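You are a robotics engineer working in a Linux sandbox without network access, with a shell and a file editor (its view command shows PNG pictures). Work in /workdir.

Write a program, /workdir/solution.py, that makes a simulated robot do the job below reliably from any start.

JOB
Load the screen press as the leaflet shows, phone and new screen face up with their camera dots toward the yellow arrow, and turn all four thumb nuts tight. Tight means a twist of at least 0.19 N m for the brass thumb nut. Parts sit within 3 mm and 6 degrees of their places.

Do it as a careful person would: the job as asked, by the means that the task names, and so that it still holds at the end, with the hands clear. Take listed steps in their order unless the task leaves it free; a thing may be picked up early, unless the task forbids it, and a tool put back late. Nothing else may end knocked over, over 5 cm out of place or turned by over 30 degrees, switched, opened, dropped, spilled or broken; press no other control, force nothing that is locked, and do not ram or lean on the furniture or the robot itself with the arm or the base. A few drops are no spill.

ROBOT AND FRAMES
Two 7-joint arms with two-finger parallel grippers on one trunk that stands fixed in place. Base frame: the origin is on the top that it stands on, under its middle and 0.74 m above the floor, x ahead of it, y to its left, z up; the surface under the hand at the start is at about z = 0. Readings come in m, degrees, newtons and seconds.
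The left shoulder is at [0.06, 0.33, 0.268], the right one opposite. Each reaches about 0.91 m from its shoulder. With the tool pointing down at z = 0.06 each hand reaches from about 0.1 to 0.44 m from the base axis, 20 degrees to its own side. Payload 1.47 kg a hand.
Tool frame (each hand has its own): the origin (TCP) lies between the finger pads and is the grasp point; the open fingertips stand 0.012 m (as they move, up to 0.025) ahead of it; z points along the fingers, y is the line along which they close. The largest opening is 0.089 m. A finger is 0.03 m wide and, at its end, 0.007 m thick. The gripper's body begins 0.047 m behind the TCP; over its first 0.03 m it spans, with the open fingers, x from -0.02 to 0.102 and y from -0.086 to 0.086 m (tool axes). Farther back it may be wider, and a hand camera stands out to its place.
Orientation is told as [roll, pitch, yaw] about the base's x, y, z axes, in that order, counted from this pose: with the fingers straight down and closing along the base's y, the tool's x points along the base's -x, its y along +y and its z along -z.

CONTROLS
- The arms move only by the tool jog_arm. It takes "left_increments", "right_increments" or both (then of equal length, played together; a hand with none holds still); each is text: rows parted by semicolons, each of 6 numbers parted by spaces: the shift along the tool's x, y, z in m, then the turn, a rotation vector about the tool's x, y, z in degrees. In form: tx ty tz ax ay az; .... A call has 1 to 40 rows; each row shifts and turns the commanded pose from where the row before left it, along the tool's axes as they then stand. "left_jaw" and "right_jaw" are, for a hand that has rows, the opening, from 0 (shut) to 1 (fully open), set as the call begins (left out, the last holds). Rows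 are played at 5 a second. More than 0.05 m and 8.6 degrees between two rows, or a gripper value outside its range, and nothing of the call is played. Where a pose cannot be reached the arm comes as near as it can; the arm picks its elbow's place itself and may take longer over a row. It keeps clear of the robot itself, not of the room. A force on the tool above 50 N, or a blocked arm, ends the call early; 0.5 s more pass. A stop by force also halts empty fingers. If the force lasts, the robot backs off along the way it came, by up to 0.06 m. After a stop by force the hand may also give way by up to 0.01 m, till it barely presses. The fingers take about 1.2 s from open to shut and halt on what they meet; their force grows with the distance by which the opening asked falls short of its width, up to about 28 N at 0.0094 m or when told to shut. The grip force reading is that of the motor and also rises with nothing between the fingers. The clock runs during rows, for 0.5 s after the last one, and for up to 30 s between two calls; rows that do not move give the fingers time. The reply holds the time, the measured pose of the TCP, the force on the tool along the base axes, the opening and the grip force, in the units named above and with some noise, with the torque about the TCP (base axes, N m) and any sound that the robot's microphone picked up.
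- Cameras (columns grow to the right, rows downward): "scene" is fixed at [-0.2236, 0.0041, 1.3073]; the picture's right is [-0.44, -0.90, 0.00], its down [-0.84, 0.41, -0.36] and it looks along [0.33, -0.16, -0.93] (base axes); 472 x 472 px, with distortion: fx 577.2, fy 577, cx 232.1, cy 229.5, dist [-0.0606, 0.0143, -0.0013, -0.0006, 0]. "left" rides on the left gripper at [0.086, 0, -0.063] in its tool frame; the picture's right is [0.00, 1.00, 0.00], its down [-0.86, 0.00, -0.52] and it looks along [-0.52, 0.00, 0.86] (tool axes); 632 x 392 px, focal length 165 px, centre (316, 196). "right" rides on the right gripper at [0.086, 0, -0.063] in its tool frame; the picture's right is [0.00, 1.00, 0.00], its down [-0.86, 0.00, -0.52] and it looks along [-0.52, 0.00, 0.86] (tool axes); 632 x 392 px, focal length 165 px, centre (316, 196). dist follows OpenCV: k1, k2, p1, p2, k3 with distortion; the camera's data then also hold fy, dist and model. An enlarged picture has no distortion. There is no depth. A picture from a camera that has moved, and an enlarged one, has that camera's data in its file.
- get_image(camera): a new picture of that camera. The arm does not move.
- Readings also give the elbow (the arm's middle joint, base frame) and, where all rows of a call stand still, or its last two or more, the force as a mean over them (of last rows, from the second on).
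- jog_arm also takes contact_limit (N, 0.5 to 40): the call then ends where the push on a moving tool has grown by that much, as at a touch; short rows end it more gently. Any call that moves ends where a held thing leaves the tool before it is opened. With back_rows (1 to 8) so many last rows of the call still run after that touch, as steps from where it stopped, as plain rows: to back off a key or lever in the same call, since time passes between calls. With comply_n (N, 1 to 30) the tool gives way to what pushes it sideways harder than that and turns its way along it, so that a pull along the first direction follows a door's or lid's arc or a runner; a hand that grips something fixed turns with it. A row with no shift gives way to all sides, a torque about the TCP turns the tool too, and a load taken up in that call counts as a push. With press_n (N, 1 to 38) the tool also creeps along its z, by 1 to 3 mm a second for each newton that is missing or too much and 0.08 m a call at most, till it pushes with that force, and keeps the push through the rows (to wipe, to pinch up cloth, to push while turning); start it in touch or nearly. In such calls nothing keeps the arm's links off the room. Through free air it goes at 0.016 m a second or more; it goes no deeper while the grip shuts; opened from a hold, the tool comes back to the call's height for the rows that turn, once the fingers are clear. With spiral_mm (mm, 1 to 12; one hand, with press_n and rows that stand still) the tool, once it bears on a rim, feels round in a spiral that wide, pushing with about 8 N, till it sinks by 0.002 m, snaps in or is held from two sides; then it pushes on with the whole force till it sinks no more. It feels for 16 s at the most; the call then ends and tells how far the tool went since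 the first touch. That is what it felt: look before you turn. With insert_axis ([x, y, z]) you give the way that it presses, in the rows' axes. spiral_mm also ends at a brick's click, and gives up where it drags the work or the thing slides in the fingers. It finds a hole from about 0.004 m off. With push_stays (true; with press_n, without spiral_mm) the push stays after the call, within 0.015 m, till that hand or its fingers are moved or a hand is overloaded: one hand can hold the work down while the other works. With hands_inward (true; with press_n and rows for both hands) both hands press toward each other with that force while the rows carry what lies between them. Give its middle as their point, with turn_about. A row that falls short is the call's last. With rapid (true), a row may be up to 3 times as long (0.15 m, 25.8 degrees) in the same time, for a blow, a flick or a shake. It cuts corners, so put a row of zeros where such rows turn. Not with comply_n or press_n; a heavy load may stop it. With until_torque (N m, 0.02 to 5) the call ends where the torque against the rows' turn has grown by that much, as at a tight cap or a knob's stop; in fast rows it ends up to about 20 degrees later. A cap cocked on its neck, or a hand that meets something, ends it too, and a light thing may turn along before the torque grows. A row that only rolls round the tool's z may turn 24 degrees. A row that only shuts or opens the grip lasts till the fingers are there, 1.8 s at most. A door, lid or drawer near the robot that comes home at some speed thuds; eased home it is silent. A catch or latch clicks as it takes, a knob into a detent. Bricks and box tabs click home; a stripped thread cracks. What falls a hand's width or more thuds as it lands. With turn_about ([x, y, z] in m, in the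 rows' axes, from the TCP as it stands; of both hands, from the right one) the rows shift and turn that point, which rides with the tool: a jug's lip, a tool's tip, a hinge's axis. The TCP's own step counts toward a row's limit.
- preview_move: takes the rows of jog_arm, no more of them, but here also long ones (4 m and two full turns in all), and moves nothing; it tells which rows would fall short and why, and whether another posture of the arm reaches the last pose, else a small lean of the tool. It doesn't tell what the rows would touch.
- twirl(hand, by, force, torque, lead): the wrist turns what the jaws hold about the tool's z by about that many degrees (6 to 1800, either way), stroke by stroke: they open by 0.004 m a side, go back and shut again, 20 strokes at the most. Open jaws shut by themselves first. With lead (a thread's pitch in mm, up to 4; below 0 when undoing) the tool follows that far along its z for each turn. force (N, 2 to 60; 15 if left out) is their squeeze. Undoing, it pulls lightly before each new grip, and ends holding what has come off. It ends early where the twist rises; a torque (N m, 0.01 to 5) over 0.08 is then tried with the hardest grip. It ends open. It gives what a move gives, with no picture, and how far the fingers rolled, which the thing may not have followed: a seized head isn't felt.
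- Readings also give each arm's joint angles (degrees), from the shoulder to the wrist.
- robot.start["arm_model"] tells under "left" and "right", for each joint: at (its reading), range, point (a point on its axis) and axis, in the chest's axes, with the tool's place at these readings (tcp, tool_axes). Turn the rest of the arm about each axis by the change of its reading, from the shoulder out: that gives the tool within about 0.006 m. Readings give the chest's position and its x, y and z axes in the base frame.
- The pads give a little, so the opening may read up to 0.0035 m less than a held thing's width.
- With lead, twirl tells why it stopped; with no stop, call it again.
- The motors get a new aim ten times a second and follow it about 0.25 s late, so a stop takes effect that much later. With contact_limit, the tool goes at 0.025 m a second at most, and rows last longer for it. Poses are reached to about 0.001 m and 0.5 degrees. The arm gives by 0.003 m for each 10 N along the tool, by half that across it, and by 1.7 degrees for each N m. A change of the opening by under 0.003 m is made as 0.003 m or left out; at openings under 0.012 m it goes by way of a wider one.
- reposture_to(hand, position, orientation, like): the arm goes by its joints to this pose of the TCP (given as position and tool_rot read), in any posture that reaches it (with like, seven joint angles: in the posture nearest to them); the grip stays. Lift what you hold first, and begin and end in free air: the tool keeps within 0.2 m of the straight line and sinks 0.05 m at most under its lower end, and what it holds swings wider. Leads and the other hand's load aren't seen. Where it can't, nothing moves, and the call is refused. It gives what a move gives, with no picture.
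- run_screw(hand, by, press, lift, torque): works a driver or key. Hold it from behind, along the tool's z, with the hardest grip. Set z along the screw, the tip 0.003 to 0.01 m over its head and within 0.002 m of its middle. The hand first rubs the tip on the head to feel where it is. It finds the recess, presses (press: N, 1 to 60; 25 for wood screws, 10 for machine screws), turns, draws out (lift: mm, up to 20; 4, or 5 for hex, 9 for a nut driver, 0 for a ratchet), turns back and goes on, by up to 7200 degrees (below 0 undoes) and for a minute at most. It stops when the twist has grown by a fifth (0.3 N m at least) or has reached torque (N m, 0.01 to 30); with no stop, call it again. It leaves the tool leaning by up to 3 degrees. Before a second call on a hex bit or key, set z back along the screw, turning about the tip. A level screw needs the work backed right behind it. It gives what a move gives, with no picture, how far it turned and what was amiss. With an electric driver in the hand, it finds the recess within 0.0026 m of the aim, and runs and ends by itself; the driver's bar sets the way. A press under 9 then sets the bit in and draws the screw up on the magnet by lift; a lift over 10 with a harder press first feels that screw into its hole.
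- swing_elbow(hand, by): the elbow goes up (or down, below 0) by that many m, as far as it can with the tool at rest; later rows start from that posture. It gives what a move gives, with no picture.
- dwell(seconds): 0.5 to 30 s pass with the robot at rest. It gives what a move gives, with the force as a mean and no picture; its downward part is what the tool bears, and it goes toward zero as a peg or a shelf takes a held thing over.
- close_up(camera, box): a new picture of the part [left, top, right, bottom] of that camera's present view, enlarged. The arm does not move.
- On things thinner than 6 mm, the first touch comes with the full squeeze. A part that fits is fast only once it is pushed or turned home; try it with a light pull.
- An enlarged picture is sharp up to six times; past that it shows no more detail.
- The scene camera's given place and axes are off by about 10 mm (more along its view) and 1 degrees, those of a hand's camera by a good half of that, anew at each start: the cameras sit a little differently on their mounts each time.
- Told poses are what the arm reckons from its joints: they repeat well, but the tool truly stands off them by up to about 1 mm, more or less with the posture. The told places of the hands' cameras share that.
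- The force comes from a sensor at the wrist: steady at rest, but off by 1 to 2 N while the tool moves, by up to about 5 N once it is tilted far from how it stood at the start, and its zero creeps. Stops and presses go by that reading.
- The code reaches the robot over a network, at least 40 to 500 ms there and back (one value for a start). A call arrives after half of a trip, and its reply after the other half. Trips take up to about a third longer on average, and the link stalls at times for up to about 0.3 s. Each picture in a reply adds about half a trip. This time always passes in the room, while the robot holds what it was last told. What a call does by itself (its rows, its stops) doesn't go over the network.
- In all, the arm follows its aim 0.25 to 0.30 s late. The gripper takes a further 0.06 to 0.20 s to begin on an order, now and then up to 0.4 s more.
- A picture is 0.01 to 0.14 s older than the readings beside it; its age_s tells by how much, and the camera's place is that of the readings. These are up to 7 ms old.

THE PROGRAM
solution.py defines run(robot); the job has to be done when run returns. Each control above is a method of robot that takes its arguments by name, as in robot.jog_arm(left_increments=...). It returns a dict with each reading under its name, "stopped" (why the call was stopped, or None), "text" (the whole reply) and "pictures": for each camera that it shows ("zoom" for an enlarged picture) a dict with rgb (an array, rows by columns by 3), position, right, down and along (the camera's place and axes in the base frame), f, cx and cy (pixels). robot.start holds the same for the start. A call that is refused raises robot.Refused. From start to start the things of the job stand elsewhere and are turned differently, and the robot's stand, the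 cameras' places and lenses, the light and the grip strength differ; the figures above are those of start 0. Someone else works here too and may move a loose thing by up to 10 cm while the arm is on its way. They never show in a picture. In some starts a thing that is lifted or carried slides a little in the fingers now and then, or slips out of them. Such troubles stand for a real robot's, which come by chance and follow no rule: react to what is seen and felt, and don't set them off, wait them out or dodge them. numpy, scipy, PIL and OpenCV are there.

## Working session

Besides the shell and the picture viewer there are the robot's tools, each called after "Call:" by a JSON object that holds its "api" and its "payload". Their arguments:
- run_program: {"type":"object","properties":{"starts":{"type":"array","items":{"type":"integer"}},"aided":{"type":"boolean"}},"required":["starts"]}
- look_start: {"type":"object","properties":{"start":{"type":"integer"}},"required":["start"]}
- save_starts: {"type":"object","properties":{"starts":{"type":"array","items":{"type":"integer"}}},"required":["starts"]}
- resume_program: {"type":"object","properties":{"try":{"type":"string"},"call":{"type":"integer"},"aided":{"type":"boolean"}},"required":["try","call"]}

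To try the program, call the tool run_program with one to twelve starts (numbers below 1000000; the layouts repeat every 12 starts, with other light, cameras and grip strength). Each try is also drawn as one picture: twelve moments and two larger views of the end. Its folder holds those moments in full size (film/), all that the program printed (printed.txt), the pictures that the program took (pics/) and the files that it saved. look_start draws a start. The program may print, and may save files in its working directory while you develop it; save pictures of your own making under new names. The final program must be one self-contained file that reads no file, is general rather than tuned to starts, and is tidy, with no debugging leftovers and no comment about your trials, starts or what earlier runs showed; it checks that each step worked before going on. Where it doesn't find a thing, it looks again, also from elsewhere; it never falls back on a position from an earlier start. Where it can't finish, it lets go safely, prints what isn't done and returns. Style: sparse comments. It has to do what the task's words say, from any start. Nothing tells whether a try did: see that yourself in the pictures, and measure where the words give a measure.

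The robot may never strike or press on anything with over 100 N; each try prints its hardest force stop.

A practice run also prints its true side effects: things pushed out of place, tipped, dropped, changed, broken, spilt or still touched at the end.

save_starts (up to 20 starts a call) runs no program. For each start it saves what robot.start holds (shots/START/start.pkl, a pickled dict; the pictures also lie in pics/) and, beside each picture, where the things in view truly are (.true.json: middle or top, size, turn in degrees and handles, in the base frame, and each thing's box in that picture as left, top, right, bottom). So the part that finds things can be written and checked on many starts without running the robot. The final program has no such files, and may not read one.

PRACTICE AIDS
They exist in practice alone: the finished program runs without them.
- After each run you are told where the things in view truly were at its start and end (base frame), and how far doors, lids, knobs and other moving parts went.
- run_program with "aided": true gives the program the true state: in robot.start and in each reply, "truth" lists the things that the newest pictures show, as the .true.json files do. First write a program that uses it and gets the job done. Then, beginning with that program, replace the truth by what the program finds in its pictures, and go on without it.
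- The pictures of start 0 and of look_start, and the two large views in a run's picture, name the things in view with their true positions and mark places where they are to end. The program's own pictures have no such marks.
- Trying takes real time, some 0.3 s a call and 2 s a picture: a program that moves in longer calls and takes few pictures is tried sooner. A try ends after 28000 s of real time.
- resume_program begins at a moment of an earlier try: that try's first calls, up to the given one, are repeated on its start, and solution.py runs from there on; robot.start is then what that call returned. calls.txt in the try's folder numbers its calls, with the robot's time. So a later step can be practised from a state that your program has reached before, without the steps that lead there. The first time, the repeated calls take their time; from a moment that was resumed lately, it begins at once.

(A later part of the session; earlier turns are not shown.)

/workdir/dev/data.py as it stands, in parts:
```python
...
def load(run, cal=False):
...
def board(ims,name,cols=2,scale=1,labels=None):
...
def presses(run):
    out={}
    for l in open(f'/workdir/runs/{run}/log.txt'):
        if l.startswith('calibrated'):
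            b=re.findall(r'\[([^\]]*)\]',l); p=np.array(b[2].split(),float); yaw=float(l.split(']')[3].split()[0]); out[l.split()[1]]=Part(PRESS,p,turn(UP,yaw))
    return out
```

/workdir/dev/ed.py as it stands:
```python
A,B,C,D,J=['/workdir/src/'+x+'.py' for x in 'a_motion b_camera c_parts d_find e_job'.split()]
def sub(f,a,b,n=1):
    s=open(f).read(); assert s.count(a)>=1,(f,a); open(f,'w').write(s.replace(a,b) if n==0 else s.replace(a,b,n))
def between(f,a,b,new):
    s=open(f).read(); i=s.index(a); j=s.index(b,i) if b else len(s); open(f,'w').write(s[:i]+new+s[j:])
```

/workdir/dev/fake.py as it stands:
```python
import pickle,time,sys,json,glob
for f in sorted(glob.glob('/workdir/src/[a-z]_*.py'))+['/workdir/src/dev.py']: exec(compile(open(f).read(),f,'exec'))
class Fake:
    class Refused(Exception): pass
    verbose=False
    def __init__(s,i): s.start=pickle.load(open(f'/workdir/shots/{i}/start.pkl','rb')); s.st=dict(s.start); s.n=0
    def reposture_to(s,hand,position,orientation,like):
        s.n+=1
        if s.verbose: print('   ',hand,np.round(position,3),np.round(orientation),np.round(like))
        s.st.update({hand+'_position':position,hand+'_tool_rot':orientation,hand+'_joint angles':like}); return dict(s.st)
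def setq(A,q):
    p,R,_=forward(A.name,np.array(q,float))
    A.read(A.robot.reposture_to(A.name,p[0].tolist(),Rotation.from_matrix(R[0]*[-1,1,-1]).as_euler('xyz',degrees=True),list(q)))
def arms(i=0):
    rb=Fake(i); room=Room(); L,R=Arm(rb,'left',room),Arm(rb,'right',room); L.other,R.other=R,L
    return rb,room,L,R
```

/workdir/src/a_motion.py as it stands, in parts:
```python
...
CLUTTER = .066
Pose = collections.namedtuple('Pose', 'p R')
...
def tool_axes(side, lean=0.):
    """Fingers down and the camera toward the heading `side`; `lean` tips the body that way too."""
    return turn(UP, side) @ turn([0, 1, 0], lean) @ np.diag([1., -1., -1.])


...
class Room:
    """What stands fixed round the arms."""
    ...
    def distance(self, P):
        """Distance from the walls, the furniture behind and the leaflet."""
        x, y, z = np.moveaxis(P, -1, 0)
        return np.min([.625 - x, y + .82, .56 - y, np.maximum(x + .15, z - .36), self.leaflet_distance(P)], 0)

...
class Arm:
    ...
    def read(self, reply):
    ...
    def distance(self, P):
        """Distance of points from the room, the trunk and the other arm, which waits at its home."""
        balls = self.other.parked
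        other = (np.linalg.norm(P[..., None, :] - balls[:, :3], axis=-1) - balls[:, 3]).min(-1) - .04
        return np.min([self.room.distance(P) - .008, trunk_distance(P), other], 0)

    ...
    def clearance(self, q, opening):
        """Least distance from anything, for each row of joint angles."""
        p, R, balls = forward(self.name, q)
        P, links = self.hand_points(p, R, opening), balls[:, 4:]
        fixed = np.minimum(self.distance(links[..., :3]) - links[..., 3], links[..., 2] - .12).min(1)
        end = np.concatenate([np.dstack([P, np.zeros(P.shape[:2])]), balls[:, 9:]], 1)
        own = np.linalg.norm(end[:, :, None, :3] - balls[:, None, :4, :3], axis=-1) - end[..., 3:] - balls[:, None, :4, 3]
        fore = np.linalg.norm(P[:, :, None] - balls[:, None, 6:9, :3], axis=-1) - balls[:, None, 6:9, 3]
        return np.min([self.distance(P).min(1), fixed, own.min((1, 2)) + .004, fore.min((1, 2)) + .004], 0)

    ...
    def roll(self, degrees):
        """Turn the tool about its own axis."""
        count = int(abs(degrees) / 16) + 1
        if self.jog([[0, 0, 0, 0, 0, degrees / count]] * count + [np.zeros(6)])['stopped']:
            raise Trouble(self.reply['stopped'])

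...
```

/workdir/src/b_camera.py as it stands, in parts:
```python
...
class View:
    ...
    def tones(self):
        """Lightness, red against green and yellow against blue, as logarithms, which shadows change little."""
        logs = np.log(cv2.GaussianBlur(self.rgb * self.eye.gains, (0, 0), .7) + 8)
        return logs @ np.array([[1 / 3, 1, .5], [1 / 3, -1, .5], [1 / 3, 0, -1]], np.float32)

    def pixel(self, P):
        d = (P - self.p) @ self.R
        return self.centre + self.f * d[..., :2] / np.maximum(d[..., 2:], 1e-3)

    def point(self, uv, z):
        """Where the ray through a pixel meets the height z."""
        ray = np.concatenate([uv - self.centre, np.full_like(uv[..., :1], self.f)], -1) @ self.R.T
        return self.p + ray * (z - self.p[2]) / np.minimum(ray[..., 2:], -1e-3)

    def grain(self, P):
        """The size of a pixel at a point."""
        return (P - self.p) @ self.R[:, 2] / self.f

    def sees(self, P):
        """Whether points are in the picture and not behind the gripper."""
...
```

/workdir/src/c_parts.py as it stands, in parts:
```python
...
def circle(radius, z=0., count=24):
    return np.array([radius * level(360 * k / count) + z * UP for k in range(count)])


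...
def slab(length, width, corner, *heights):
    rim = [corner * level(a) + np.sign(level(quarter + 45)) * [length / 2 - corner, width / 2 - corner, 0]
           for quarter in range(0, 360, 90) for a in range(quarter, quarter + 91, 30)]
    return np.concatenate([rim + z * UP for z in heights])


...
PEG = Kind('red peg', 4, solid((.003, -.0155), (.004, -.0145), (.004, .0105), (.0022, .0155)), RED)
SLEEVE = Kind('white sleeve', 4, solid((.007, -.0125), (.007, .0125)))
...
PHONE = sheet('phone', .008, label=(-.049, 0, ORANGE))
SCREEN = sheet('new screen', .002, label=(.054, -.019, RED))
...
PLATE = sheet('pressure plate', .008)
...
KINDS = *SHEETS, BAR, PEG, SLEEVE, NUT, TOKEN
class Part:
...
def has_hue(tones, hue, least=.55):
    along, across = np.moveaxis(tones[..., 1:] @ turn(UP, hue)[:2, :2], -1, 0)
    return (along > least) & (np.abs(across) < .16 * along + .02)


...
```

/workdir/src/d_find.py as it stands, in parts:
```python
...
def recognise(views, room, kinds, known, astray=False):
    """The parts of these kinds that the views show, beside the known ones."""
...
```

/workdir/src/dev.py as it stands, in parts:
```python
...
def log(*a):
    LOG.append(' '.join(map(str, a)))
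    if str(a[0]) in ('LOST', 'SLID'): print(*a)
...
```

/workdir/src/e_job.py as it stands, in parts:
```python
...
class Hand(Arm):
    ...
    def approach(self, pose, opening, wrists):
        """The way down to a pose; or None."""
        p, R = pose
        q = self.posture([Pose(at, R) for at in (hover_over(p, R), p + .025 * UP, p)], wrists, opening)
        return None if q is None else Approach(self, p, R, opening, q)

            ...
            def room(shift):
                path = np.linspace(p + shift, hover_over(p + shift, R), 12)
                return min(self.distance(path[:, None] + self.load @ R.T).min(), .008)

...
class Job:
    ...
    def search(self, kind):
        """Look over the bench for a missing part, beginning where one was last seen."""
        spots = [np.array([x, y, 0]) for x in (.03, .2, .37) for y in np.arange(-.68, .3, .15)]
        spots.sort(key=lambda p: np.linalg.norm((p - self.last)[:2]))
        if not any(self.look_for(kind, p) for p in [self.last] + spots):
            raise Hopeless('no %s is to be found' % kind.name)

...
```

View /workdir/v/a.png

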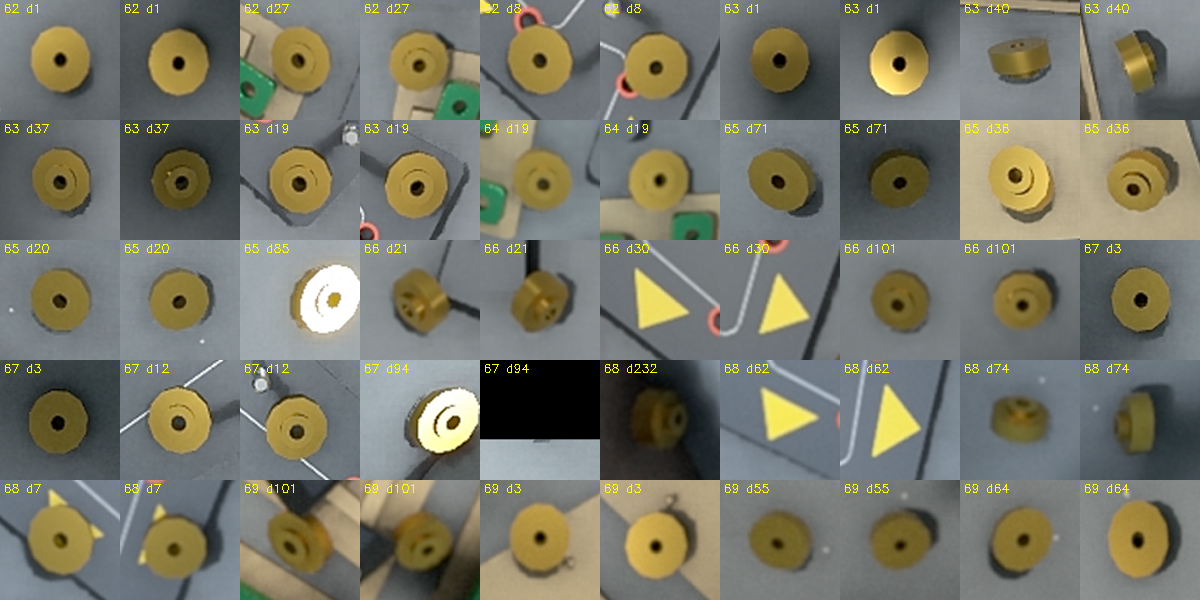

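```bash
cd /workdir && cp -r src old/src_034 && cat > /tmp/e.py <<'E'
exec(open('dev/ed.py').read())
sub(A,"""        fixed = np.minimum(self.distance(links[..., :3]) - links[..., 3], links[..., 2] - .12).min(1)
""","""        heights = links[..., 2] + np.eye(links.shape[1])[-1] * .025 - CLUTTER
        fixed = (np.minimum(self.distance(links[..., :3]), heights) - links[..., 3]).min(1)
""")
E
python /tmp/e.py; cat > dev/t31.py <<'E'
exec(open('dev/fake.py').read())
rb=Fake(0); job=Job(rb); job.room.leaflet=(np.array([.45,-.15,0]),0.,.215)
import sys
for arm in job.arms:
  ys=np.arange(-.08,.26,.08) if arm.name=='left' else np.arange(-.64,-.2,.08)
  for lean,z in ((30,.028),(-60,.035),(-52,.028),(38,.04)):
    print(arm.name,lean)
    for x in (.38,.30,.22):
        row=[]
        for y in ys[::-1]:
            s=''
            for side in range(0,360,30):
                pose=Pose(np.array([x,y,z]),tool_axes(side,lean))
                a,b=[arm.approach(pose,.02,w) is not None for w in (arm.usual,arm.unusual)]
                s+='B' if a and b else 'U' if a else 'o' if b else '.'
            row.append(s)
        print('  %.2f'%x,' '.join(row))
E
time python dev/t31.py
```

```text
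left 30
  0.38 UUUU.ooBBBBU UUBUBoBBBBUU .UBBBBBBBBU. ..BBBBBBBUU. ..BBBBBBUUU.
  0.30 BBUU.oooBBBB BBUU.ooBBBBB BBBBooBBBBUB BBBBBBBBBUUU UBBBBBBUUUUU
  0.22 BBU....oBBBB BBU...oBBBBB BBB.ooBBBBBB BBBBBB.BUUBB BBBBBBBUUUUU
left -60
  0.38 ..UU........ ..UU........ ..UU........ ............ ..........o.
  0.30 ..UUU....... ..UUU....... ..UUU....... ............ ........B...
  0.22 ....UUUU.... ..UUUUUU.... ....UU.B.... .....U.U.... .......Uo...
left -52
  0.38 ..UUU....... ..UUU....... ..UUU...U... .UUU....U.o. ........UoB.
  0.30 ..BUUU.U.... .UUUUU.U.... .UUUUU.U.... .U.U.U.UB.o. .......UB.B.
  0.22 ..UBBUUU.... ..UUUUBU.... ..UUUUUB.... ....UUUB.... .....UUBBo..
left 38
  0.38 .UU..ooBBBUU .UU..oBBBBU. .UBUBBBBBU.. ..BBBBBBBU.. ...BBBBUUU..
  0.30 BUUU...oBBUB BBU..ooBBBBU UBB.ooBBBBUU UBBBBBBBUUUU UBBBBBBUUUUU
  0.22 BUU....oBBBB BBU...oUBBBB BBU..oU.BUBB BBBBoU.UUUUU BBBBB.U..UUU
right 30
  0.38 ..oBBBUUBBB. ..oBBUUUBBB. o.BBBUUBBBBo ooBBBUBBBBBo ooBBBBBBBooo ooBBBBBo...o
  0.30 BBBBBUUUUBBB BBBBUU.UUBBB BBBBU.UUBBBB BBBBUUUBBBBB BBBBUUBBBoBB BBBBBBBo...o
  0.22 BBBBBU...UBB BBBUU....UBB BBBU....UBBB BBBU..UUBBBB BBBUUUBBooBB BBBBUBBo...o
right -60
  0.38 ..BB.....oo. ..BBo....o.. ..Boo....o.. ..o......o.. .........o.. .........o.U
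  0.30 ...Bo...ooo. ...Bo...oo.. ..oBo...oo.. ..o.....oo.. ........oo.. ........oo..
  0.22 ...UBo.oo... ...Boo.oooo. ..oooooooo.. .oo..oooo... .o...oooo... ......ooo...
right -52
  0.38 ..BBo...ooo. ..BBo...ooB. ..BBo...ooB. ..ooo...oBU. ........oBUU ........oBUU
  0.30 ...BBo.oooB. ...BBo.oooo. ..oBoo.ooB.. .ooooo.ooo.. .o...o.ooB.. .......oBB.U
  0.22 ...UBoooBBo. ...BBBooBBU. ..oBBoooBU.. .oooooooB... .o...oooo... ......ooBU..
right 38
  0.38 ...BBBUUBB.. ...BBUUUBBB. ...BBUUBBBBo .ooBBUUBBBoo .oBBBUBBoooo .oBBBBBo...o
  0.30 oBoBBU..UBBB ooBBU...UBBB BoBBU..UBBBB oBBBU.UBBBBB BBBBUUBooooo oBBBUBoo...o
  0.22 BBBBBU...UBB BBBBU...UBBB BBBU...UoBBB BBBU..UooBBB BBBU.UoooooB BBBUUBoo...o
real	0m25.332s
user	0m25.362s
sys	0m0.072s
```

```bash
cd /workdir && cat > dev/cases.py <<'E'
exec(open('/workdir/dev/data.py').read())
NAMES={k.name:k for k in KINDS}
def cases(s):
    run=f'034_start{s}'; V,E=load(run,True); P=presses(run); out=[]; call=None
    for l in open(f'/workdir/runs/{run}/log.txt'):
        if l.startswith('DROP'): call=int(l.split()[-1])
        if l.startswith('OUTCOME'):
            m=re.match(r'OUTCOME (.*?) \[(.*?)\] (.*)',l); kind=NAMES[m[1]]; t=eval(m[3])
            after=[v for v in V if v.call>call]
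            seq=list(itertools.takewhile(lambda v:v.tag.startswith(('search','over')),after))
            c=types.SimpleNamespace(s=s,kind=kind,p=np.array(m[2].split(),float),t=t,search=[v for v in seq if v.tag[0]=='s'],over=[v for v in seq if v.tag[0]=='o'],call=call)
            if c.search: c.press=P[c.search[0].arm]; out.append(c)
    return out
def crop(v,p,r,size=100):
    uv=v.pixel(np.array(p)); k=size/2/(r/v.grain(np.array(p)))
    return 255*(cv2.warpAffine(v.rgb,np.array([[k,0,size/2-k*uv[0]],[0,k,size/2-k*uv[1]]]),(size,size),flags=cv2.INTER_CUBIC)/255.)**.8
E
cat > /tmp/a.py <<'E'
exec(open('dev/cases.py').read())
ims=[];lab=[]
for s in range(62,70):
    for c in cases(s):
        if c.kind is SLEEVE and c.t and c.t[2]==90 or c.kind is PEG and c.t and c.t[3][0]>.01 and s<66:
            vs=(c.search*3)[:3]+(c.over*2)[:2]
            for v in (vs*2)[:5]: ims.append(crop(v,c.t[0],.028)); lab.append(f'{s} {v.tag[:1]}')
board(ims,'a',10,1.2,lab)
E
python /tmp/a.py
```

```text
(no output)
```

View /workdir/v/a.png

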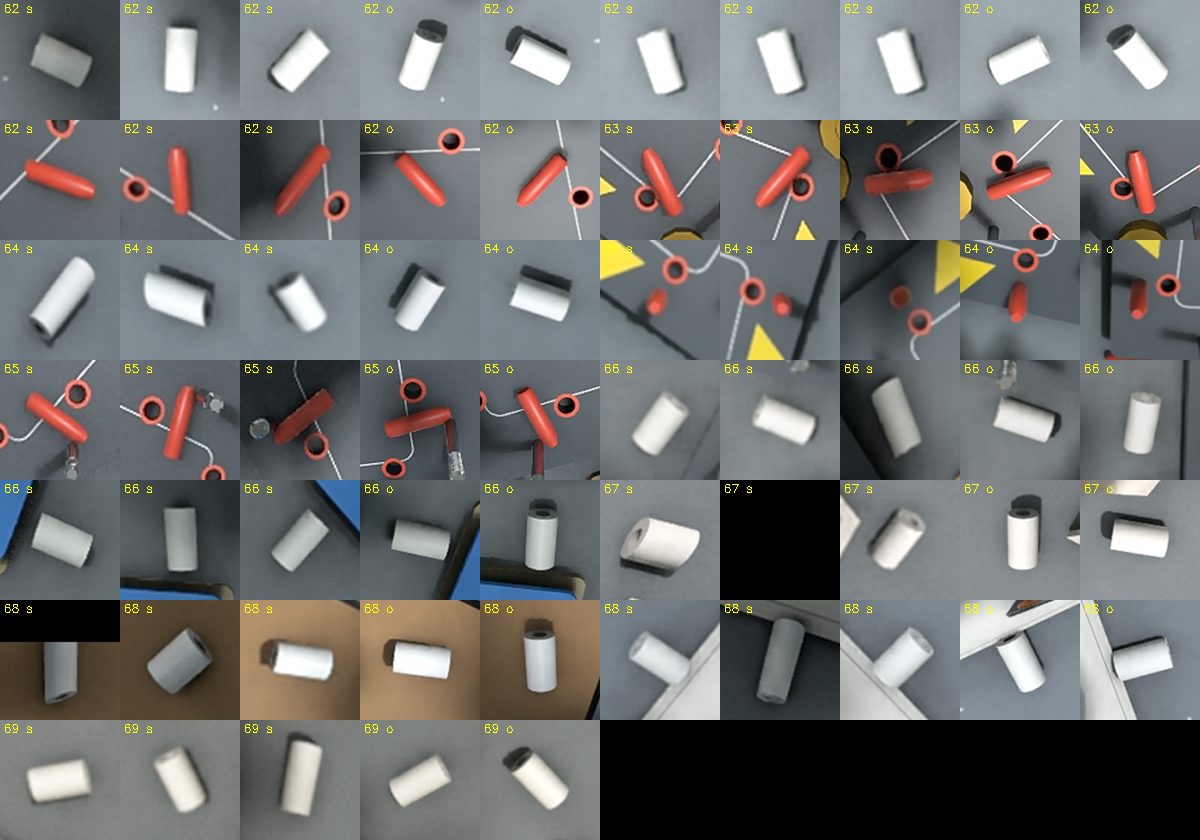

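```bash
cd /workdir && cat > /tmp/new.py <<'E'
class Silhouettes:
    """A search for parts of one kind in any pose, by how well their outlines enclose their colour in several views."""
    WAYS = circle(1, count=12)[:, :2].astype(np.float32)

    def __init__(self, views, kind):
        self.views, self.kind, self.random = views, kind, np.random.default_rng(0)
        self.hull = (kind.hull[::2] if kind.round else slab(kind.length, kind.width, 0, -kind.height / 2, kind.height / 2)[::4])
        self.masks = [self.mask(view) for view in views]

    def mask(self, view):
        """For each pixel 1 where it has the part's colour, -1 where it has not, and 0 where that cannot be told."""
        light = view.tones[..., 0]
        if self.kind is SLEEVE:
            ground = cv2.medianBlur((light * 40).astype(np.uint8), int(.03 / view.grain(view.point(view.centre, 0))) * 2 + 1) / 40
            mask = np.clip((light - ground - .2) / .1, -1, 1 - 2 * (np.linalg.norm(view.tones[..., 1:], axis=2) > .25))
        else:
            mask = np.where(has_hue(view.tones, self.kind.hue, .45), 1, -1 * (view.rgb.min(2) < 240))
        uv = np.dstack(np.indices(light.shape)[::-1]).astype(float)
        return (mask * view.sees(view.point(uv, .01))).astype(np.float32)

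    def scores(self, P, R, margin):
        total = np.zeros(len(P))
        corners = P[:, None] + self.hull @ R.transpose(0, 2, 1)
        for view, mask in zip(self.views, self.masks):
            uv = view.pixel(corners).astype(np.float32)
            uv = np.take_along_axis(uv, (uv @ self.WAYS.T).argmax(1)[..., None], 1)
            sides = np.roll(uv, -1, 1) - uv
            lengths = np.linalg.norm(sides, axis=2, keepdims=True) + 1e-6
            outward = sides[..., ::-1] / lengths * np.array([1, -1], np.float32) * np.float32(margin / view.grain(P))[:, None, None]
            inside, outside = (np.mean([cv2.remap(mask, uv + t * sides + s * outward, None, cv2.INTER_LINEAR)
                                        for t in (.12, .37, .63, .88)], 0) for s in (-1, 1))
            total += ((.65 * inside - .35 * outside) * lengths[..., 0]).sum(1) / lengths.sum((1, 2))
        return total / len(self.views) + 50 * np.minimum(corners[..., 2].min(1) + .002, 0)

    def seeds(self, count):
        """Random poses that lie on the part's colour."""
        rng, P = self.random, []
        for view, mask in zip(self.views, self.masks):
            uv = np.argwhere(cv2.blur(mask, (5, 5)) > .3)[:, ::-1].astype(float)
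            if len(uv):
                P += [view.point(rng.choice(uv, 4 * count), rng.uniform(.002, .045, (4 * count, 1)))]
        P = np.concatenate(P) if P else np.empty((0, 3))
        ...
E
cat > /tmp/a.py <<'E'
exec(open('dev/cases.py').read())
room=Room()
for s in range(62,70):
    for c in cases(s):
        if c.kind in (PHONE,SCREEN,PLATE) and c.t:
            r=[]
            for vs in c.search,c.over:
                t0=time.time(); f=recognise(vs,room,[c.kind],[],True) if vs else []
                r.append([(((p.p-c.t[0])*1e3).round().tolist(),round(math.degrees(math.acos(p.R[2,2]))),round(p.match,2)) for p in f])
            print(s,c.kind.name,c.t[2],len(c.search),len(c.over),*r,round(time.time()-t0))
E
python /tmp/a.py | sed 's/np.float64//g'
```

```text
62 pressure plate 3 3 2 [([-46.0, 200.0, -6.0], 1, (0.82))] [([-1.0, -0.0, -0.0], 4, (0.82))] 8
63 pressure plate 8 3 2 [([0.0, 1.0, 1.0], 7, (0.91))] [([0.0, 1.0, 0.0], 9, (0.93))] 9
63 phone 148 3 2 [] [] 2
64 pressure plate 2 3 2 [([-28.0, 101.0, -0.0], 4, (0.9))] [([-30.0, 105.0, -7.0], 1, (0.85))] 9
64 phone 42 3 2 [] [([2.0, -1.0, -0.0], 26, (0.76))] 4
65 pressure plate 7 3 2 [([-48.0, 186.0, -6.0], 2, (0.83))] [([-16.0, 129.0, 38.0], 6, (0.79))] 8
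65 new screen 1 3 1 [([1.0, -1.0, 2.0], 3, (0.88))] [([1.0, -1.0, 0.0], 0, (0.92))] 3
65 phone 0 3 2 [([0.0, -1.0, -0.0], 2, (0.92))] [([0.0, -1.0, 0.0], 1, (0.92))] 4
66 pressure plate 6 3 2 [([1.0, 0.0, 1.0], 7, (0.87))] [([2.0, -0.0, 0.0], 6, (0.83))] 8
66 new screen 0 3 2 [([2.0, 1.0, -0.0], 0, (0.89))] [([2.0, 1.0, -0.0], 2, (0.85))] 3
66 phone 0 3 2 [([1.0, 0.0, -0.0], 1, (0.94))] [([1.0, -0.0, -1.0], 1, (0.86))] 4
67 pressure plate 0 3 2 [([-0.0, -1.0, 0.0], 0, (0.97))] [([-1.0, -1.0, -0.0], 1, (0.88))] 7
67 new screen 0 3 2 [([0.0, -1.0, 1.0], 0, (0.95))] [([0.0, -2.0, -0.0], 0, (0.89))] 3
67 phone 0 3 2 [([1.0, -1.0, 1.0], 0, (0.94))] [([1.0, -1.0, 0.0], 0, (0.93))] 5
68 pressure plate 0 3 2 [([-0.0, 1.0, 1.0], 1, (0.92))] [([-0.0, 1.0, 0.0], 1, (0.88))] 4
68 phone 0 3 2 [([1.0, 0.0, 1.0], 1, (0.88))] [([0.0, 0.0, 0.0], 1, (0.88))] 4
69 pressure plate 14 3 2 [([1.0, 0.0, 1.0], 12, (0.86))] [([-30.0, 132.0, 29.0], 16, (0.85))] 6
69 phone 14 3 2 [([0.0, -0.0, 0.0], 12, (0.86))] [([0.0, -0.0, -0.0], 14, (0.89))] 4
```

```bash
cd /workdir && cat > dev/sil.py <<'E'
class Silhouettes:
    """A search for parts of one kind in any pose, by how well their outlines enclose their colour in several views."""
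    WAYS = circle(1, count=12)[:, :2].astype(np.float32)

    def __init__(self, views, kind):
        self.views, self.kind, self.random = views, kind, np.random.default_rng(0)
        self.hull = kind.hull[::2] if kind.round else kind.hull[np.arange(32) % 4 % 3 == 0]
        self.masks = [self.mask(view) for view in views]

    def mask(self, view):
        """For each pixel 1 where it has the part's colour, -1 where it has not, and 0 where that cannot be told."""
        light = view.tones[..., 0]
        if self.kind is SLEEVE:
            ground = cv2.medianBlur((light * 40).astype(np.uint8), int(.03 / view.grain(view.point(view.centre, 0))) * 2 + 1) / 40
            mask = np.clip((light - ground - .2) / .1, -1, 1 - 2 * (np.linalg.norm(view.tones[..., 1:], axis=2) > .25))
        else:
            mask = np.where(has_hue(view.tones, self.kind.hue, .45), 1, -1 * (view.rgb.min(2) < 240))
        return (mask * view.sees(view.point(np.dstack(np.indices(light.shape)[::-1]) + 0., .01))).astype(np.float32)

    def scores(self, P, R, margin):
        total, corners = np.zeros(len(P)), P[:, None] + self.hull @ R.transpose(0, 2, 1)
        for view, mask in zip(self.views, self.masks):
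            uv = view.pixel(corners).astype(np.float32)
            uv = np.take_along_axis(uv, (uv @ self.WAYS.T).argmax(1)[..., None], 1)
            sides = np.roll(uv, -1, 1) - uv
            lengths = np.linalg.norm(sides, axis=2) + 1e-6
            outward = (sides[..., ::-1] * [1, -1] * (margin / view.grain(P)[:, None] / lengths)[..., None]).astype(np.float32)
            inside, outside = (sum(cv2.remap(mask, uv + t * sides + s * outward, None, cv2.INTER_LINEAR)
                                   for t in (.12, .37, .63, .88)) / 4 for s in (-1, 1))
            total += ((.65 * inside - .35 * outside) * lengths).sum(1) / lengths.sum(1)
        return total / len(self.views) + 50 * np.minimum(corners[..., 2].min(1) + .002, 0)

    def seeds(self, near, reach, count=20000):
        """Random poses round a point that lie on the part's colour."""
        random = self.random
        P = random.uniform([-reach, -reach, .002], [reach, reach, .045], (600000, 3)) + near * [1, 1, 0]
        uv = [view.pixel(P).astype(np.float32).reshape(1000, -1, 2) for view in self.views]
        votes = np.array([cv2.remap(cv2.blur(mask, (5, 5)), at, None, cv2.INTER_NEAREST).ravel() for mask, at in zip(self.masks, uv)])
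        P = P[(votes > 0).sum(0) >= min(2, len(votes))]
        P = random.choice(P, min(count, 30 * len(P))) if len(P) else P
        if self.kind.round:
            tilts = random.choice([0, 90, 90, 90, 180, 45, 135], (len(P), 1)) * [1, 0]
        else:
            tilts = random.normal(0, [8, 25], (len(P), 2)) * random.choice([.2, 1, 1.5], (len(P), 1))
        return P, np.c_[random.uniform(0, 360, len(P)), tilts]

    def climb(self, p, R):
        """The best pose near a seed, by ever finer random steps."""
        size, P, R = self.kind.width ** .5 * .03, p[None], R[None]
        for step in .7 ** np.arange(8):
            chosen, steps = np.arange(400) % len(P), (np.arange(400)[:, None] >= len(P)) * step
            steps = steps * self.random.uniform(0, 1, (400, 1))
            P = P[chosen] + self.random.normal(0, size, (400, 3)) * [1, 1, 2] * steps
            R = R[chosen] @ Rotation.from_rotvec(self.random.normal(0, [.4, .4, .4] if self.kind.round else [.4, .15, .15], (400, 3)) * steps).as_matrix()
            scores = self.scores(P, R, .0008 + size * step * .5)
            best = np.argsort(-scores)[:12]
            P, R = P[best], R[best]
        part = Part(self.kind, P[0], R[0])
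        part.match = scores.max()
        return part

    def parts(self, near, reach):
        P, angles = self.seeds(near, reach)
        if not len(P):
            return []
        R = Rotation.from_euler('ZYX', angles, degrees=True).as_matrix()
        scores, found = self.scores(P, R, .0008 + self.kind.width ** .5 * .015), []
        while len(found) < 10 and scores.max() > .15:
            k = scores.argmax()
            found.append(self.climb(P[k], R[k]))
            scores[np.linalg.norm(P - P[k], axis=1) < .012] = 0
        return sorted(found, key=lambda part: -part.match)
E
cat > dev/t32.py <<'E'
exec(open('dev/cases.py').read()); exec(open('dev/sil.py').read())
room=Room()
def tilt(p): return round(math.degrees(math.acos(np.clip(p.R[2,2],-1,1))))
for s in map(int,sys.argv[1].split(',')):
    for c in cases(s):
        if c.kind not in (PHONE,SCREEN,PLATE) and c.t:
            r=[]
            for vs,near,reach in (c.search,c.p,.2),(c.over,np.array(c.t[0]),.04):
                t0=time.time(); f=Silhouettes(vs,c.kind).parts(near,reach) if vs else []
                b=[p for p in f if np.linalg.norm(p.p-c.t[0])<.015][:1]
                r.append('n%d '%len(vs)+' '.join('%s t%d %.2f'%(((p.p-c.t[0])*1e3).round().astype(int),tilt(p),p.match) for p in b)+' other '+' '.join('%.2f'%p.match for p in f if np.linalg.norm(p.p-c.t[0])>=.015 and p.match>.4)+' %.1fs'%(time.time()-t0))
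            print(s,c.kind.name[-6:],c.t[2],'|',' | '.join(r))
E
python dev/t32.py 62,63,64,65 > /tmp/o1 & python dev/t32.py 66,67,68,69 > /tmp/o2; wait; cat /tmp/o1 /tmp/o2 | cut -c1-170
```

```text
62 mb nut 180 | n3 [-1  0  5] t154 0.96 other 0.62 0.58 0.56 0.51 0.46 1.7s | n2 [ 0 -1 -1] t170 0.55 other  0.7s
62 mb nut 0 | n3 [-1  0  5] t10 0.95 other 0.90 0.82 0.82 0.82 0.66 0.55 0.53 1.8s | n2 [-1  0  1] t5 0.99 other  0.7s
62 sleeve 0 | n3 [-1  0  6] t2 0.90 other  1.1s | n2 [-4 -1  3] t26 0.71 other 0.56 0.46 0.5s
62 sleeve 90 | n3 [0 0 3] t81 0.96 other 0.53 1.1s | n2 [-1  0  1] t89 0.77 other  0.6s
62 sleeve 90 | n1 [ 0 -1 -1] t86 0.98 other 0.96 0.95 0.94 0.91 0.89 0.71 0.56 0.4s | n2 [ 0 -1  3] t69 0.88 other  1.0s
62 sleeve 180 | n3 [-2  1 10] t2 0.83 other 0.70 0.48 0.46 0.41 0.40 1.3s | n2 [0 0 3] t177 0.66 other 0.58 0.47 1.1s
62  token 180 | n3 [-1  1  9] t162 0.87 other 0.45 0.41 0.40 1.4s | n2 [0 0 1] t16 0.99 other  1.3s
62 ed peg 90 | n3 [1 1 2] t92 0.77 other 0.63 0.42 1.8s | n2 [0 0 1] t86 0.92 other  1.3s
62 ed peg 90 | n3 [0 1 3] t80 0.80 other 0.95 0.76 0.62 0.59 0.50 0.49 0.49 2.1s | n2 [0 0 2] t92 0.90 other  1.1s
62 ed peg 90 | n3 [-1  2  7] t86 0.82 other 0.71 0.70 0.69 0.64 0.58 1.6s | n2 [0 0 1] t92 1.00 other 0.61 0.61 0.55 0.55 0.54 0.9s
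62 ed peg 90 | n3 [-1 -2  3] t86 0.71 other 0.58 0.57 0.57 0.55 0.54 0.54 0.52 1.8s | n2 [-1 -1  0] t92 0.85 other 0.52 1.1s
62 ss bar 0 | n3 [ 0  0 -1] t21 0.95 other 0.74 0.57 0.55 1.3s | n2 [0 0 0] t13 0.85 other 0.68 0.60 0.55 0.48 0.7s
62 ss bar 9 | n3 [-1 -1  0] t7 0.86 other 0.56 0.55 0.54 0.51 0.8s | n2 [0 0 4] t37 0.82 other 0.59 0.53 0.50 0.49 0.49 1.1s
62 on pad 0 | n3 [0 1 5] t4 0.84 other 0.61 0.51 0.50 0.9s | n2 [-2 -1  3] t2 0.88 other 0.59 0.58 0.57 0.9s
62 ed mat 3 | n3 [-1 -1  2] t8 0.92 other 0.59 1.8s | n2 [0 0 1] t5 0.94 other 0.63 0.42 1.2s
63 sleeve 0 | n3 [0 1 8] t1 0.95 other 0.52 1.3s | n2 [0 0 2] t178 0.85 other 0.55 0.55 0.8s
63 sleeve 0 | n3 [0 1 8] t6 0.86 other 0.60 1.9s | n2 [0 1 3] t1 0.58 other 0.51 0.8s
63  token 0 | n3 [ 0  0 10] t164 0.84 other 0.71 0.71 0.69 0.67 0.64 0.63 0.54 1.7s | n2 [1 0 1] t178 0.96 other  0.7s
63 ed peg 90 | n3 [-1  1  4] t89 0.78 other 0.90 0.86 0.74 0.68 0.60 0.56 0.55 1.9s | n2 [-1  1  1] t84 0.89 other 0.51 0.9s
63 ed peg 90 | n3 [0 1 4] t97 0.76 other 0.81 0.79 0.69 0.61 0.58 1.8s | n2 [0 1 1] t88 0.90 other 0.63 0.54 1.2s
63 ed peg 90 | n3 [0 1 7] t78 0.85 other 0.57 0.47 0.45 0.45 0.43 0.41 1.9s | n2 [0 0 1] t95 0.94 other  1.0s
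63 ed peg 90 | n3 [0 2 2] t98 0.87 other 0.79 0.78 0.73 0.68 0.55 0.52 1.7s | n2 [-1  2  2] t88 0.90 other  0.9s
63 ss bar 2 | n3 [1 2 2] t9 0.90 other 0.68 0.57 0.9s | n2 [1 2 2] t32 0.64 other 0.58 0.44 0.7s
63 ss bar 2 | n3 [1 2 0] t14 0.83 other 0.74 0.74 0.71 0.70 0.64 0.50 1.6s | n2 [ 1 -4 -1] t33 0.54 other 0.51 0.48 0.47 0.45 0.40 0.9s
63 on pad 9 | n3 [0 2 5] t9 0.79 other 0.49 1.1s | n2 [-1  0  3] t10 0.81 other 0.52 0.9s
64 sleeve 0 | n3 [0 1 5] t3 0.75 other 0.41 1.4s | n2 [-4  1  5] t27 0.71 other 0.62 0.57 0.7s
64 sleeve 90 | n3 [-1  1  2] t70 0.76 other 0.59 0.52 0.46 0.44 0.40 1.0s | n2 [ 2  3 13] t32 0.51 other  1.0s
64 sleeve 0 | n3 [ 0  1 11] t9 0.85 other  1.4s | n2 [-4  3  4] t26 0.73 other 0.61 0.59 0.7s
64  token 0 | n3 [1 1 2] t12 0.86 other 0.52 0.48 0.48 0.44 0.42 0.42 0.41 1.2s | n2 [0 0 1] t164 0.96 other  0.9s
64 ed peg 90 | n3 [1 0 3] t88 0.67 other 0.51 0.51 0.45 1.7s | n0  other  0.0s
64 ed peg 90 | n3 [0 1 6] t89 0.86 other 0.65 0.65 0.62 0.43 1.5s | n2 [0 1 0] t95 0.96 other 0.55 1.0s
64 ed peg 90 | n3 [ 3 -1 10] t99 0.83 other 0.95 0.95 0.74 0.71 0.55 0.50 0.47 2.2s | n2 [-2 -4 10] t47 0.90 other 0.73 0.52 1.2s
64 ed peg 0 | n3 [ 1 -1  4] t1 0.94 other 0.88 0.85 0.78 0.65 0.65 0.51 0.48 0.42 1.8s | n2 [ 1 -1  1] t1 1.00 other 0.59 1.0s
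64 ss bar 0 | n3 [ 1 -2 -5] t2 0.86 other 0.81 0.61 0.60 0.54 1.0s | n2 [-1  3  0] t36 0.58 other 0.72 0.66 0.62 0.50 0.43 1.2s
64 ss bar 0 | n3 [1 2 5] t2 0.79 other 0.76 0.73 0.69 0.69 0.47 1.2s | n2 [ 1  7 -7] t65 0.67 other 0.55 0.7s
64 on pad 5 | n3 [ 1 -1  4] t4 0.80 other 0.57 1.4s | n2 [-1 -3  1] t10 0.85 other 0.50 1.1s
64 ed mat 58 | n3 [ 0 -1  1] t59 0.76 other 0.57 0.57 0.56 0.54 0.54 0.51 0.51 0.47 0.46 1.3s | n2 [ 1 -1  0] t59 0.91 other 0.64 0.61 0.61 0.57 0.55 0.50 0.50 0.48 1.1s
65 sleeve 0 | n3 [ 0 -1  7] t3 0.88 other 0.48 0.45 0.44 0.43 0.42 1.8s | n2 [-3  1  5] t29 0.71 other 0.57 0.55 1.3s
65 sleeve 0 | n3 [ 0 -1 10] t178 0.88 other 0.56 0.44 0.40 1.6s | n2 [2 1 4] t165 0.57 other 0.51 0.46 1.0s
65  token 90 | n3 [ 1 -1  4] t91 0.91 other 0.54 0.43 1.6s | n2 [ 1 -1  2] t91 1.00 other  0.7s
65 ed peg 0 | n3 [ 1 -2  4] t8 0.67 other 0.82 0.64 0.57 0.57 0.54 0.48 0.45 2.1s | n2 [ 0 -2 -1] t7 0.82 other 0.46 0.44 1.4s
65 ed peg 90 | n3 [1 0 2] t89 0.83 other 0.59 0.53 0.47 0.46 0.40 1.8s | n2 [2 0 1] t89 0.94 other 0.59 1.3s
65 ed peg 90 | n3 [-1 -2  6] t72 0.76 other 0.75 0.71 0.66 0.62 0.57 0.54 1.9s | n2 [ 0 -1  1] t87 0.90 other 0.53 0.47 0.46 1.4s
65 ss bar 0 | n3 [ 1 -2  1] t19 0.97 other 0.56 0.56 1.0s | n2 [ 1 -2 -1] t31 0.98 other 0.84 0.60 0.57 0.57 0.8s
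65 ss bar 0 | n3 [ 1 -2  0] t10 0.83 other 0.56 0.52 0.49 1.3s | n2 [1 0 1] t26 0.72 other 0.62 0.52 0.50 0.50 1.0s
66 sleeve 90 | n3 [1 1 5] t88 0.93 other 0.46 0.44 0.43 0.43 1.2s | n2 [1 1 3] t87 0.93 other  0.8s
66 sleeve 0 | n3 [0 0 5] t8 0.84 other  1.2s | n2 [-4  2  3] t26 0.72 other 0.50 0.6s
66 sleeve 90 | n3 [0 0 2] t90 0.97 other  1.4s | n2 [0 0 1] t92 0.82 other 0.55 1.3s
66  token 0 | n3 [ 0 -1  7] t159 0.84 other 0.62 0.59 0.58 0.52 0.52 0.48 0.42 1.2s | n2 [0 0 1] t169 0.95 other 0.72 0.71 0.67 0.66 0.65 0.61 0.53 0.8s
66 ed peg 90 | n3 [0 1 6] t82 0.79 other 0.95 0.93 0.92 0.91 0.68 0.59 0.53 0.50 1.8s | n2 [-4 -1 10] t49 0.92 other 0.86 0.63 1.2s
66 ed peg 90 | n3 [0 2 9] t65 0.71 other 0.78 0.78 0.72 0.70 0.61 0.57 1.9s | n2 [1 1 0] t91 0.89 other 0.74 0.73 0.72 0.71 2.1s
66 ed peg 90 | n3 [1 1 2] t88 0.85 other 0.63 0.58 0.48 0.42 2.0s | n2 [-1  1 -2] t90 0.85 other  1.1s
66 ed peg 90 | n3 [ 1 -2  9] t88 0.71 other 0.66 0.65 0.61 0.54 0.52 0.51 0.41 1.9s | n2 [1 1 0] t96 0.89 other 0.78 0.76 0.74 0.55 0.53 0.51 1.2s
66 ss bar 0 | n3 [  2 -10  -4] t7 0.81 other 0.85 0.77 0.69 0.60 0.56 0.55 1.4s | n2 [ 1 -6 -1] t80 0.70 other 0.74 0.71 0.69 0.59 0.59 0.55 0.47 1.0s
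66 ss bar 33 | n3 [-1 -3  3] t61 0.66 other 0.58 0.56 0.52 0.48 0.46 0.46 0.44 0.42 1.6s | n2 [ -2 -10   0] t73 0.69 other 0.69 0.59 0.57 0.49 0.47 0.41 0.8s
67 mb nut 0 | n3 [-1 -1  8] t160 0.97 other 0.94 0.94 0.93 0.90 1.5s | n2 [-1 -2  4] t176 0.65 other  0.8s
67 mb nut 0 | n3  other 0.96 0.95 0.94 0.93 0.92 0.61 0.60 0.58 1.6s | n2 [ 0 -1  4] t177 1.00 other  0.6s
67 mb nut 180 | n3 [9 0 6] t84 0.36 other 0.91 0.91 0.90 0.88 0.87 1.6s | n0  other  0.0s
67 sleeve 90 | n3 [ 0 -5 10] t119 0.37 other 0.54 0.46 0.46 0.43 0.43 0.41 1.7s | n2 [1 0 2] t92 0.65 other 0.51 0.47 0.46 0.46 0.45 0.45 0.45 0.44 1.0s
67 sleeve 0 | n3 [ 0 -1  6] t179 0.92 other 0.41 2.0s | n2 [-2 -3  4] t156 0.71 other 0.59 0.53 0.53 0.48 0.45 1.5s
67  token 0 | n3 [-1 -2  7] t22 0.78 other 0.42 0.41 0.41 1.4s | n2 [-1 -2  1] t28 0.94 other  1.1s
67 ed peg 90 | n3 [1 1 3] t83 0.76 other 0.63 0.62 0.61 0.55 1.5s | n0  other  0.0s
67 ed peg 90 | n3 [ 0 -2  3] t82 0.73 other 0.65 0.62 0.58 0.58 0.48 0.48 0.47 0.46 2.0s | n2 [ 1 -1  0] t85 0.92 other 0.53 1.6s
67 ed peg 0 | n3  other 0.72 0.64 0.63 0.61 0.55 0.55 0.50 0.45 0.45 0.45 1.9s | n2 [-3  1  1] t31 0.21 other  0.7s
67 ed peg 90 | n3 [ 1 -2  4] t86 0.79 other 0.68 0.66 0.52 0.50 0.47 0.45 0.45 1.7s | n2 [ 0 -1  0] t89 0.96 other  1.0s
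67 ss bar 9 | n3 [ 0 -2 -1] t6 0.76 other 0.88 0.78 0.69 0.69 0.67 0.52 0.45 1.2s | n2 [-5 -5  7] t76 0.68 other 0.56 0.50 0.47 0.9s
67 ss bar 0 | n3 [ 0 -2  0] t14 0.97 other 0.57 0.57 0.55 0.55 0.51 0.49 1.5s | n2 [ 0 -2  1] t8 0.98 other 0.56 0.51 0.51 0.48 1.3s
67 on pad 0 | n3 [ 0 -1  4] t2 0.91 other 0.47 1.2s | n2 [ 0 -2  1] t3 0.87 other 0.69 0.9s
67 ed mat 0 | n3 [ 0  0 -1] t3 0.87 other 0.50 0.49 0.47 1.2s | n2 [1 0 0] t1 0.94 other 0.63 0.43 0.9s
68 sleeve 90 | n3 [ 0 -1  4] t76 0.79 other 0.50 1.4s | n2 [-1  0  1] t76 0.89 other  0.8s
68 sleeve 90 | n3 [-4  1  5] t47 0.73 other 0.85 0.76 0.48 1.0s | n2 [-2  0  2] t100 0.74 other 0.54 0.53 0.50 0.50 0.48 0.47 0.46 0.6s
68  token 0 | n3 [ 0  2 10] t15 0.93 other 0.65 0.62 0.58 0.55 0.54 0.46 0.44 1.0s | n2 [0 0 2] t162 1.00 other  1.1s
68 ed peg 90 | n3 [-1  0  5] t90 0.68 other 0.63 0.59 0.58 0.52 1.6s | n2 [0 1 0] t93 0.92 other 0.53 0.53 1.0s
68 ed peg 0 | n3 [0 1 1] t179 0.85 other 0.77 0.70 0.67 0.63 0.59 0.58 0.57 0.55 1.7s | n2 [ 1  1 -2] t179 0.94 other 0.56 0.52 1.0s
68 ed peg 0 | n3 [ 0  1 -4] t178 0.79 other 0.91 0.87 0.82 0.76 0.68 0.55 0.54 0.50 0.50 2.0s | n2 [ 0  1 -2] t178 0.85 other 0.95 0.93 0.92 0.60 0.49 1.0s
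68 ed peg 90 | n3 [0 1 7] t102 0.78 other 0.86 0.85 0.84 0.68 0.66 0.66 0.62 1.5s | n2 [2 0 1] t104 0.86 other  1.1s
68 ss bar 0 | n3 [ 0 -5 -2] t1 0.78 other 0.78 0.73 0.57 0.40 2.0s | n2 [1 3 0] t38 0.84 other 0.69 0.66 0.58 0.55 0.8s
68 ss bar 0 | n3 [ 0  1 -3] t4 0.89 other 0.69 0.69 0.61 0.59 0.50 1.5s | n2 [-3  8 -5] t22 0.63 other 0.54 0.53 0.53 0.51 0.47 0.9s
68 on pad 3 | n3 [0 0 5] t5 0.71 other 0.48 1.2s | n2 [ 0 -1  2] t6 0.87 other  0.7s
68 ed mat 0 | n3 [-1  0  1] t8 0.90 other 0.45 1.1s | n2 [0 0 1] t2 0.92 other 0.61 0.49 0.9s
69 sleeve 0 | n3 [0 0 9] t179 0.93 other 0.50 0.48 0.48 0.47 0.47 0.47 1.6s | n2 [-4  2  4] t27 0.68 other 0.54 0.50 0.8s
69 sleeve 0 | n3 [1 0 6] t178 0.69 other 0.68 0.49 0.48 0.48 0.46 0.45 0.40 0.40 2.0s | n2 [-4 -1  5] t152 0.65 other 0.55 0.8s
69 sleeve 180 | n3  other 0.50 0.48 0.46 0.44 0.44 0.42 0.41 1.5s | n0  other  0.0s
69 sleeve 90 | n3 [0 0 2] t97 0.96 other 0.59 0.56 0.50 0.49 0.48 0.46 1.4s | n2 [-1  0  4] t72 0.96 other 0.50 0.49 0.49 0.47 0.45 1.1s
69  token 0 | n3 [4 1 5] t168 0.70 other 0.62 0.58 0.52 0.51 0.48 1.5s | n2 [0 0 1] t24 0.77 other  0.9s
69 ed peg 90 | n3 [-1 -1  5] t101 0.78 other 0.63 0.62 0.62 0.61 0.59 0.58 0.58 1.8s | n2 [ 0 -1  0] t93 0.93 other  1.1s
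69 ed peg 90 | n3 [0 4 9] t86 0.79 other 0.73 0.70 0.61 0.56 0.54 1.9s | n2 [0 0 1] t91 0.84 other 0.65 0.52 0.9s
69 ed peg 90 | n3 [-1  0  8] t122 0.75 other 0.81 0.77 0.68 0.66 0.62 1.8s | n2 [2 0 2] t85 0.85 other  1.6s
69 ed peg 0 | n3 [1 0 2] t0 0.79 other 0.76 0.75 0.74 0.70 0.68 0.68 0.66 0.61 2.8s | n2 [1 1 0] t1 0.92 other 0.60 0.54 0.9s
69 ss bar 0 | n3 [ 2 -1 -5] t6 0.94 other 0.83 0.71 0.64 0.57 0.56 1.1s | n2 [ 1 -3  3] t32 0.61 other 0.82 0.71 0.69 0.64 0.55 0.47 0.43 0.6s
69 ss bar 0 | n3 [1 0 0] t11 0.90 other 0.58 0.47 0.44 0.44 0.8s | n2 [ 2 -1  0] t21 0.90 other 0.70 0.65 0.57 0.56 0.9s
```

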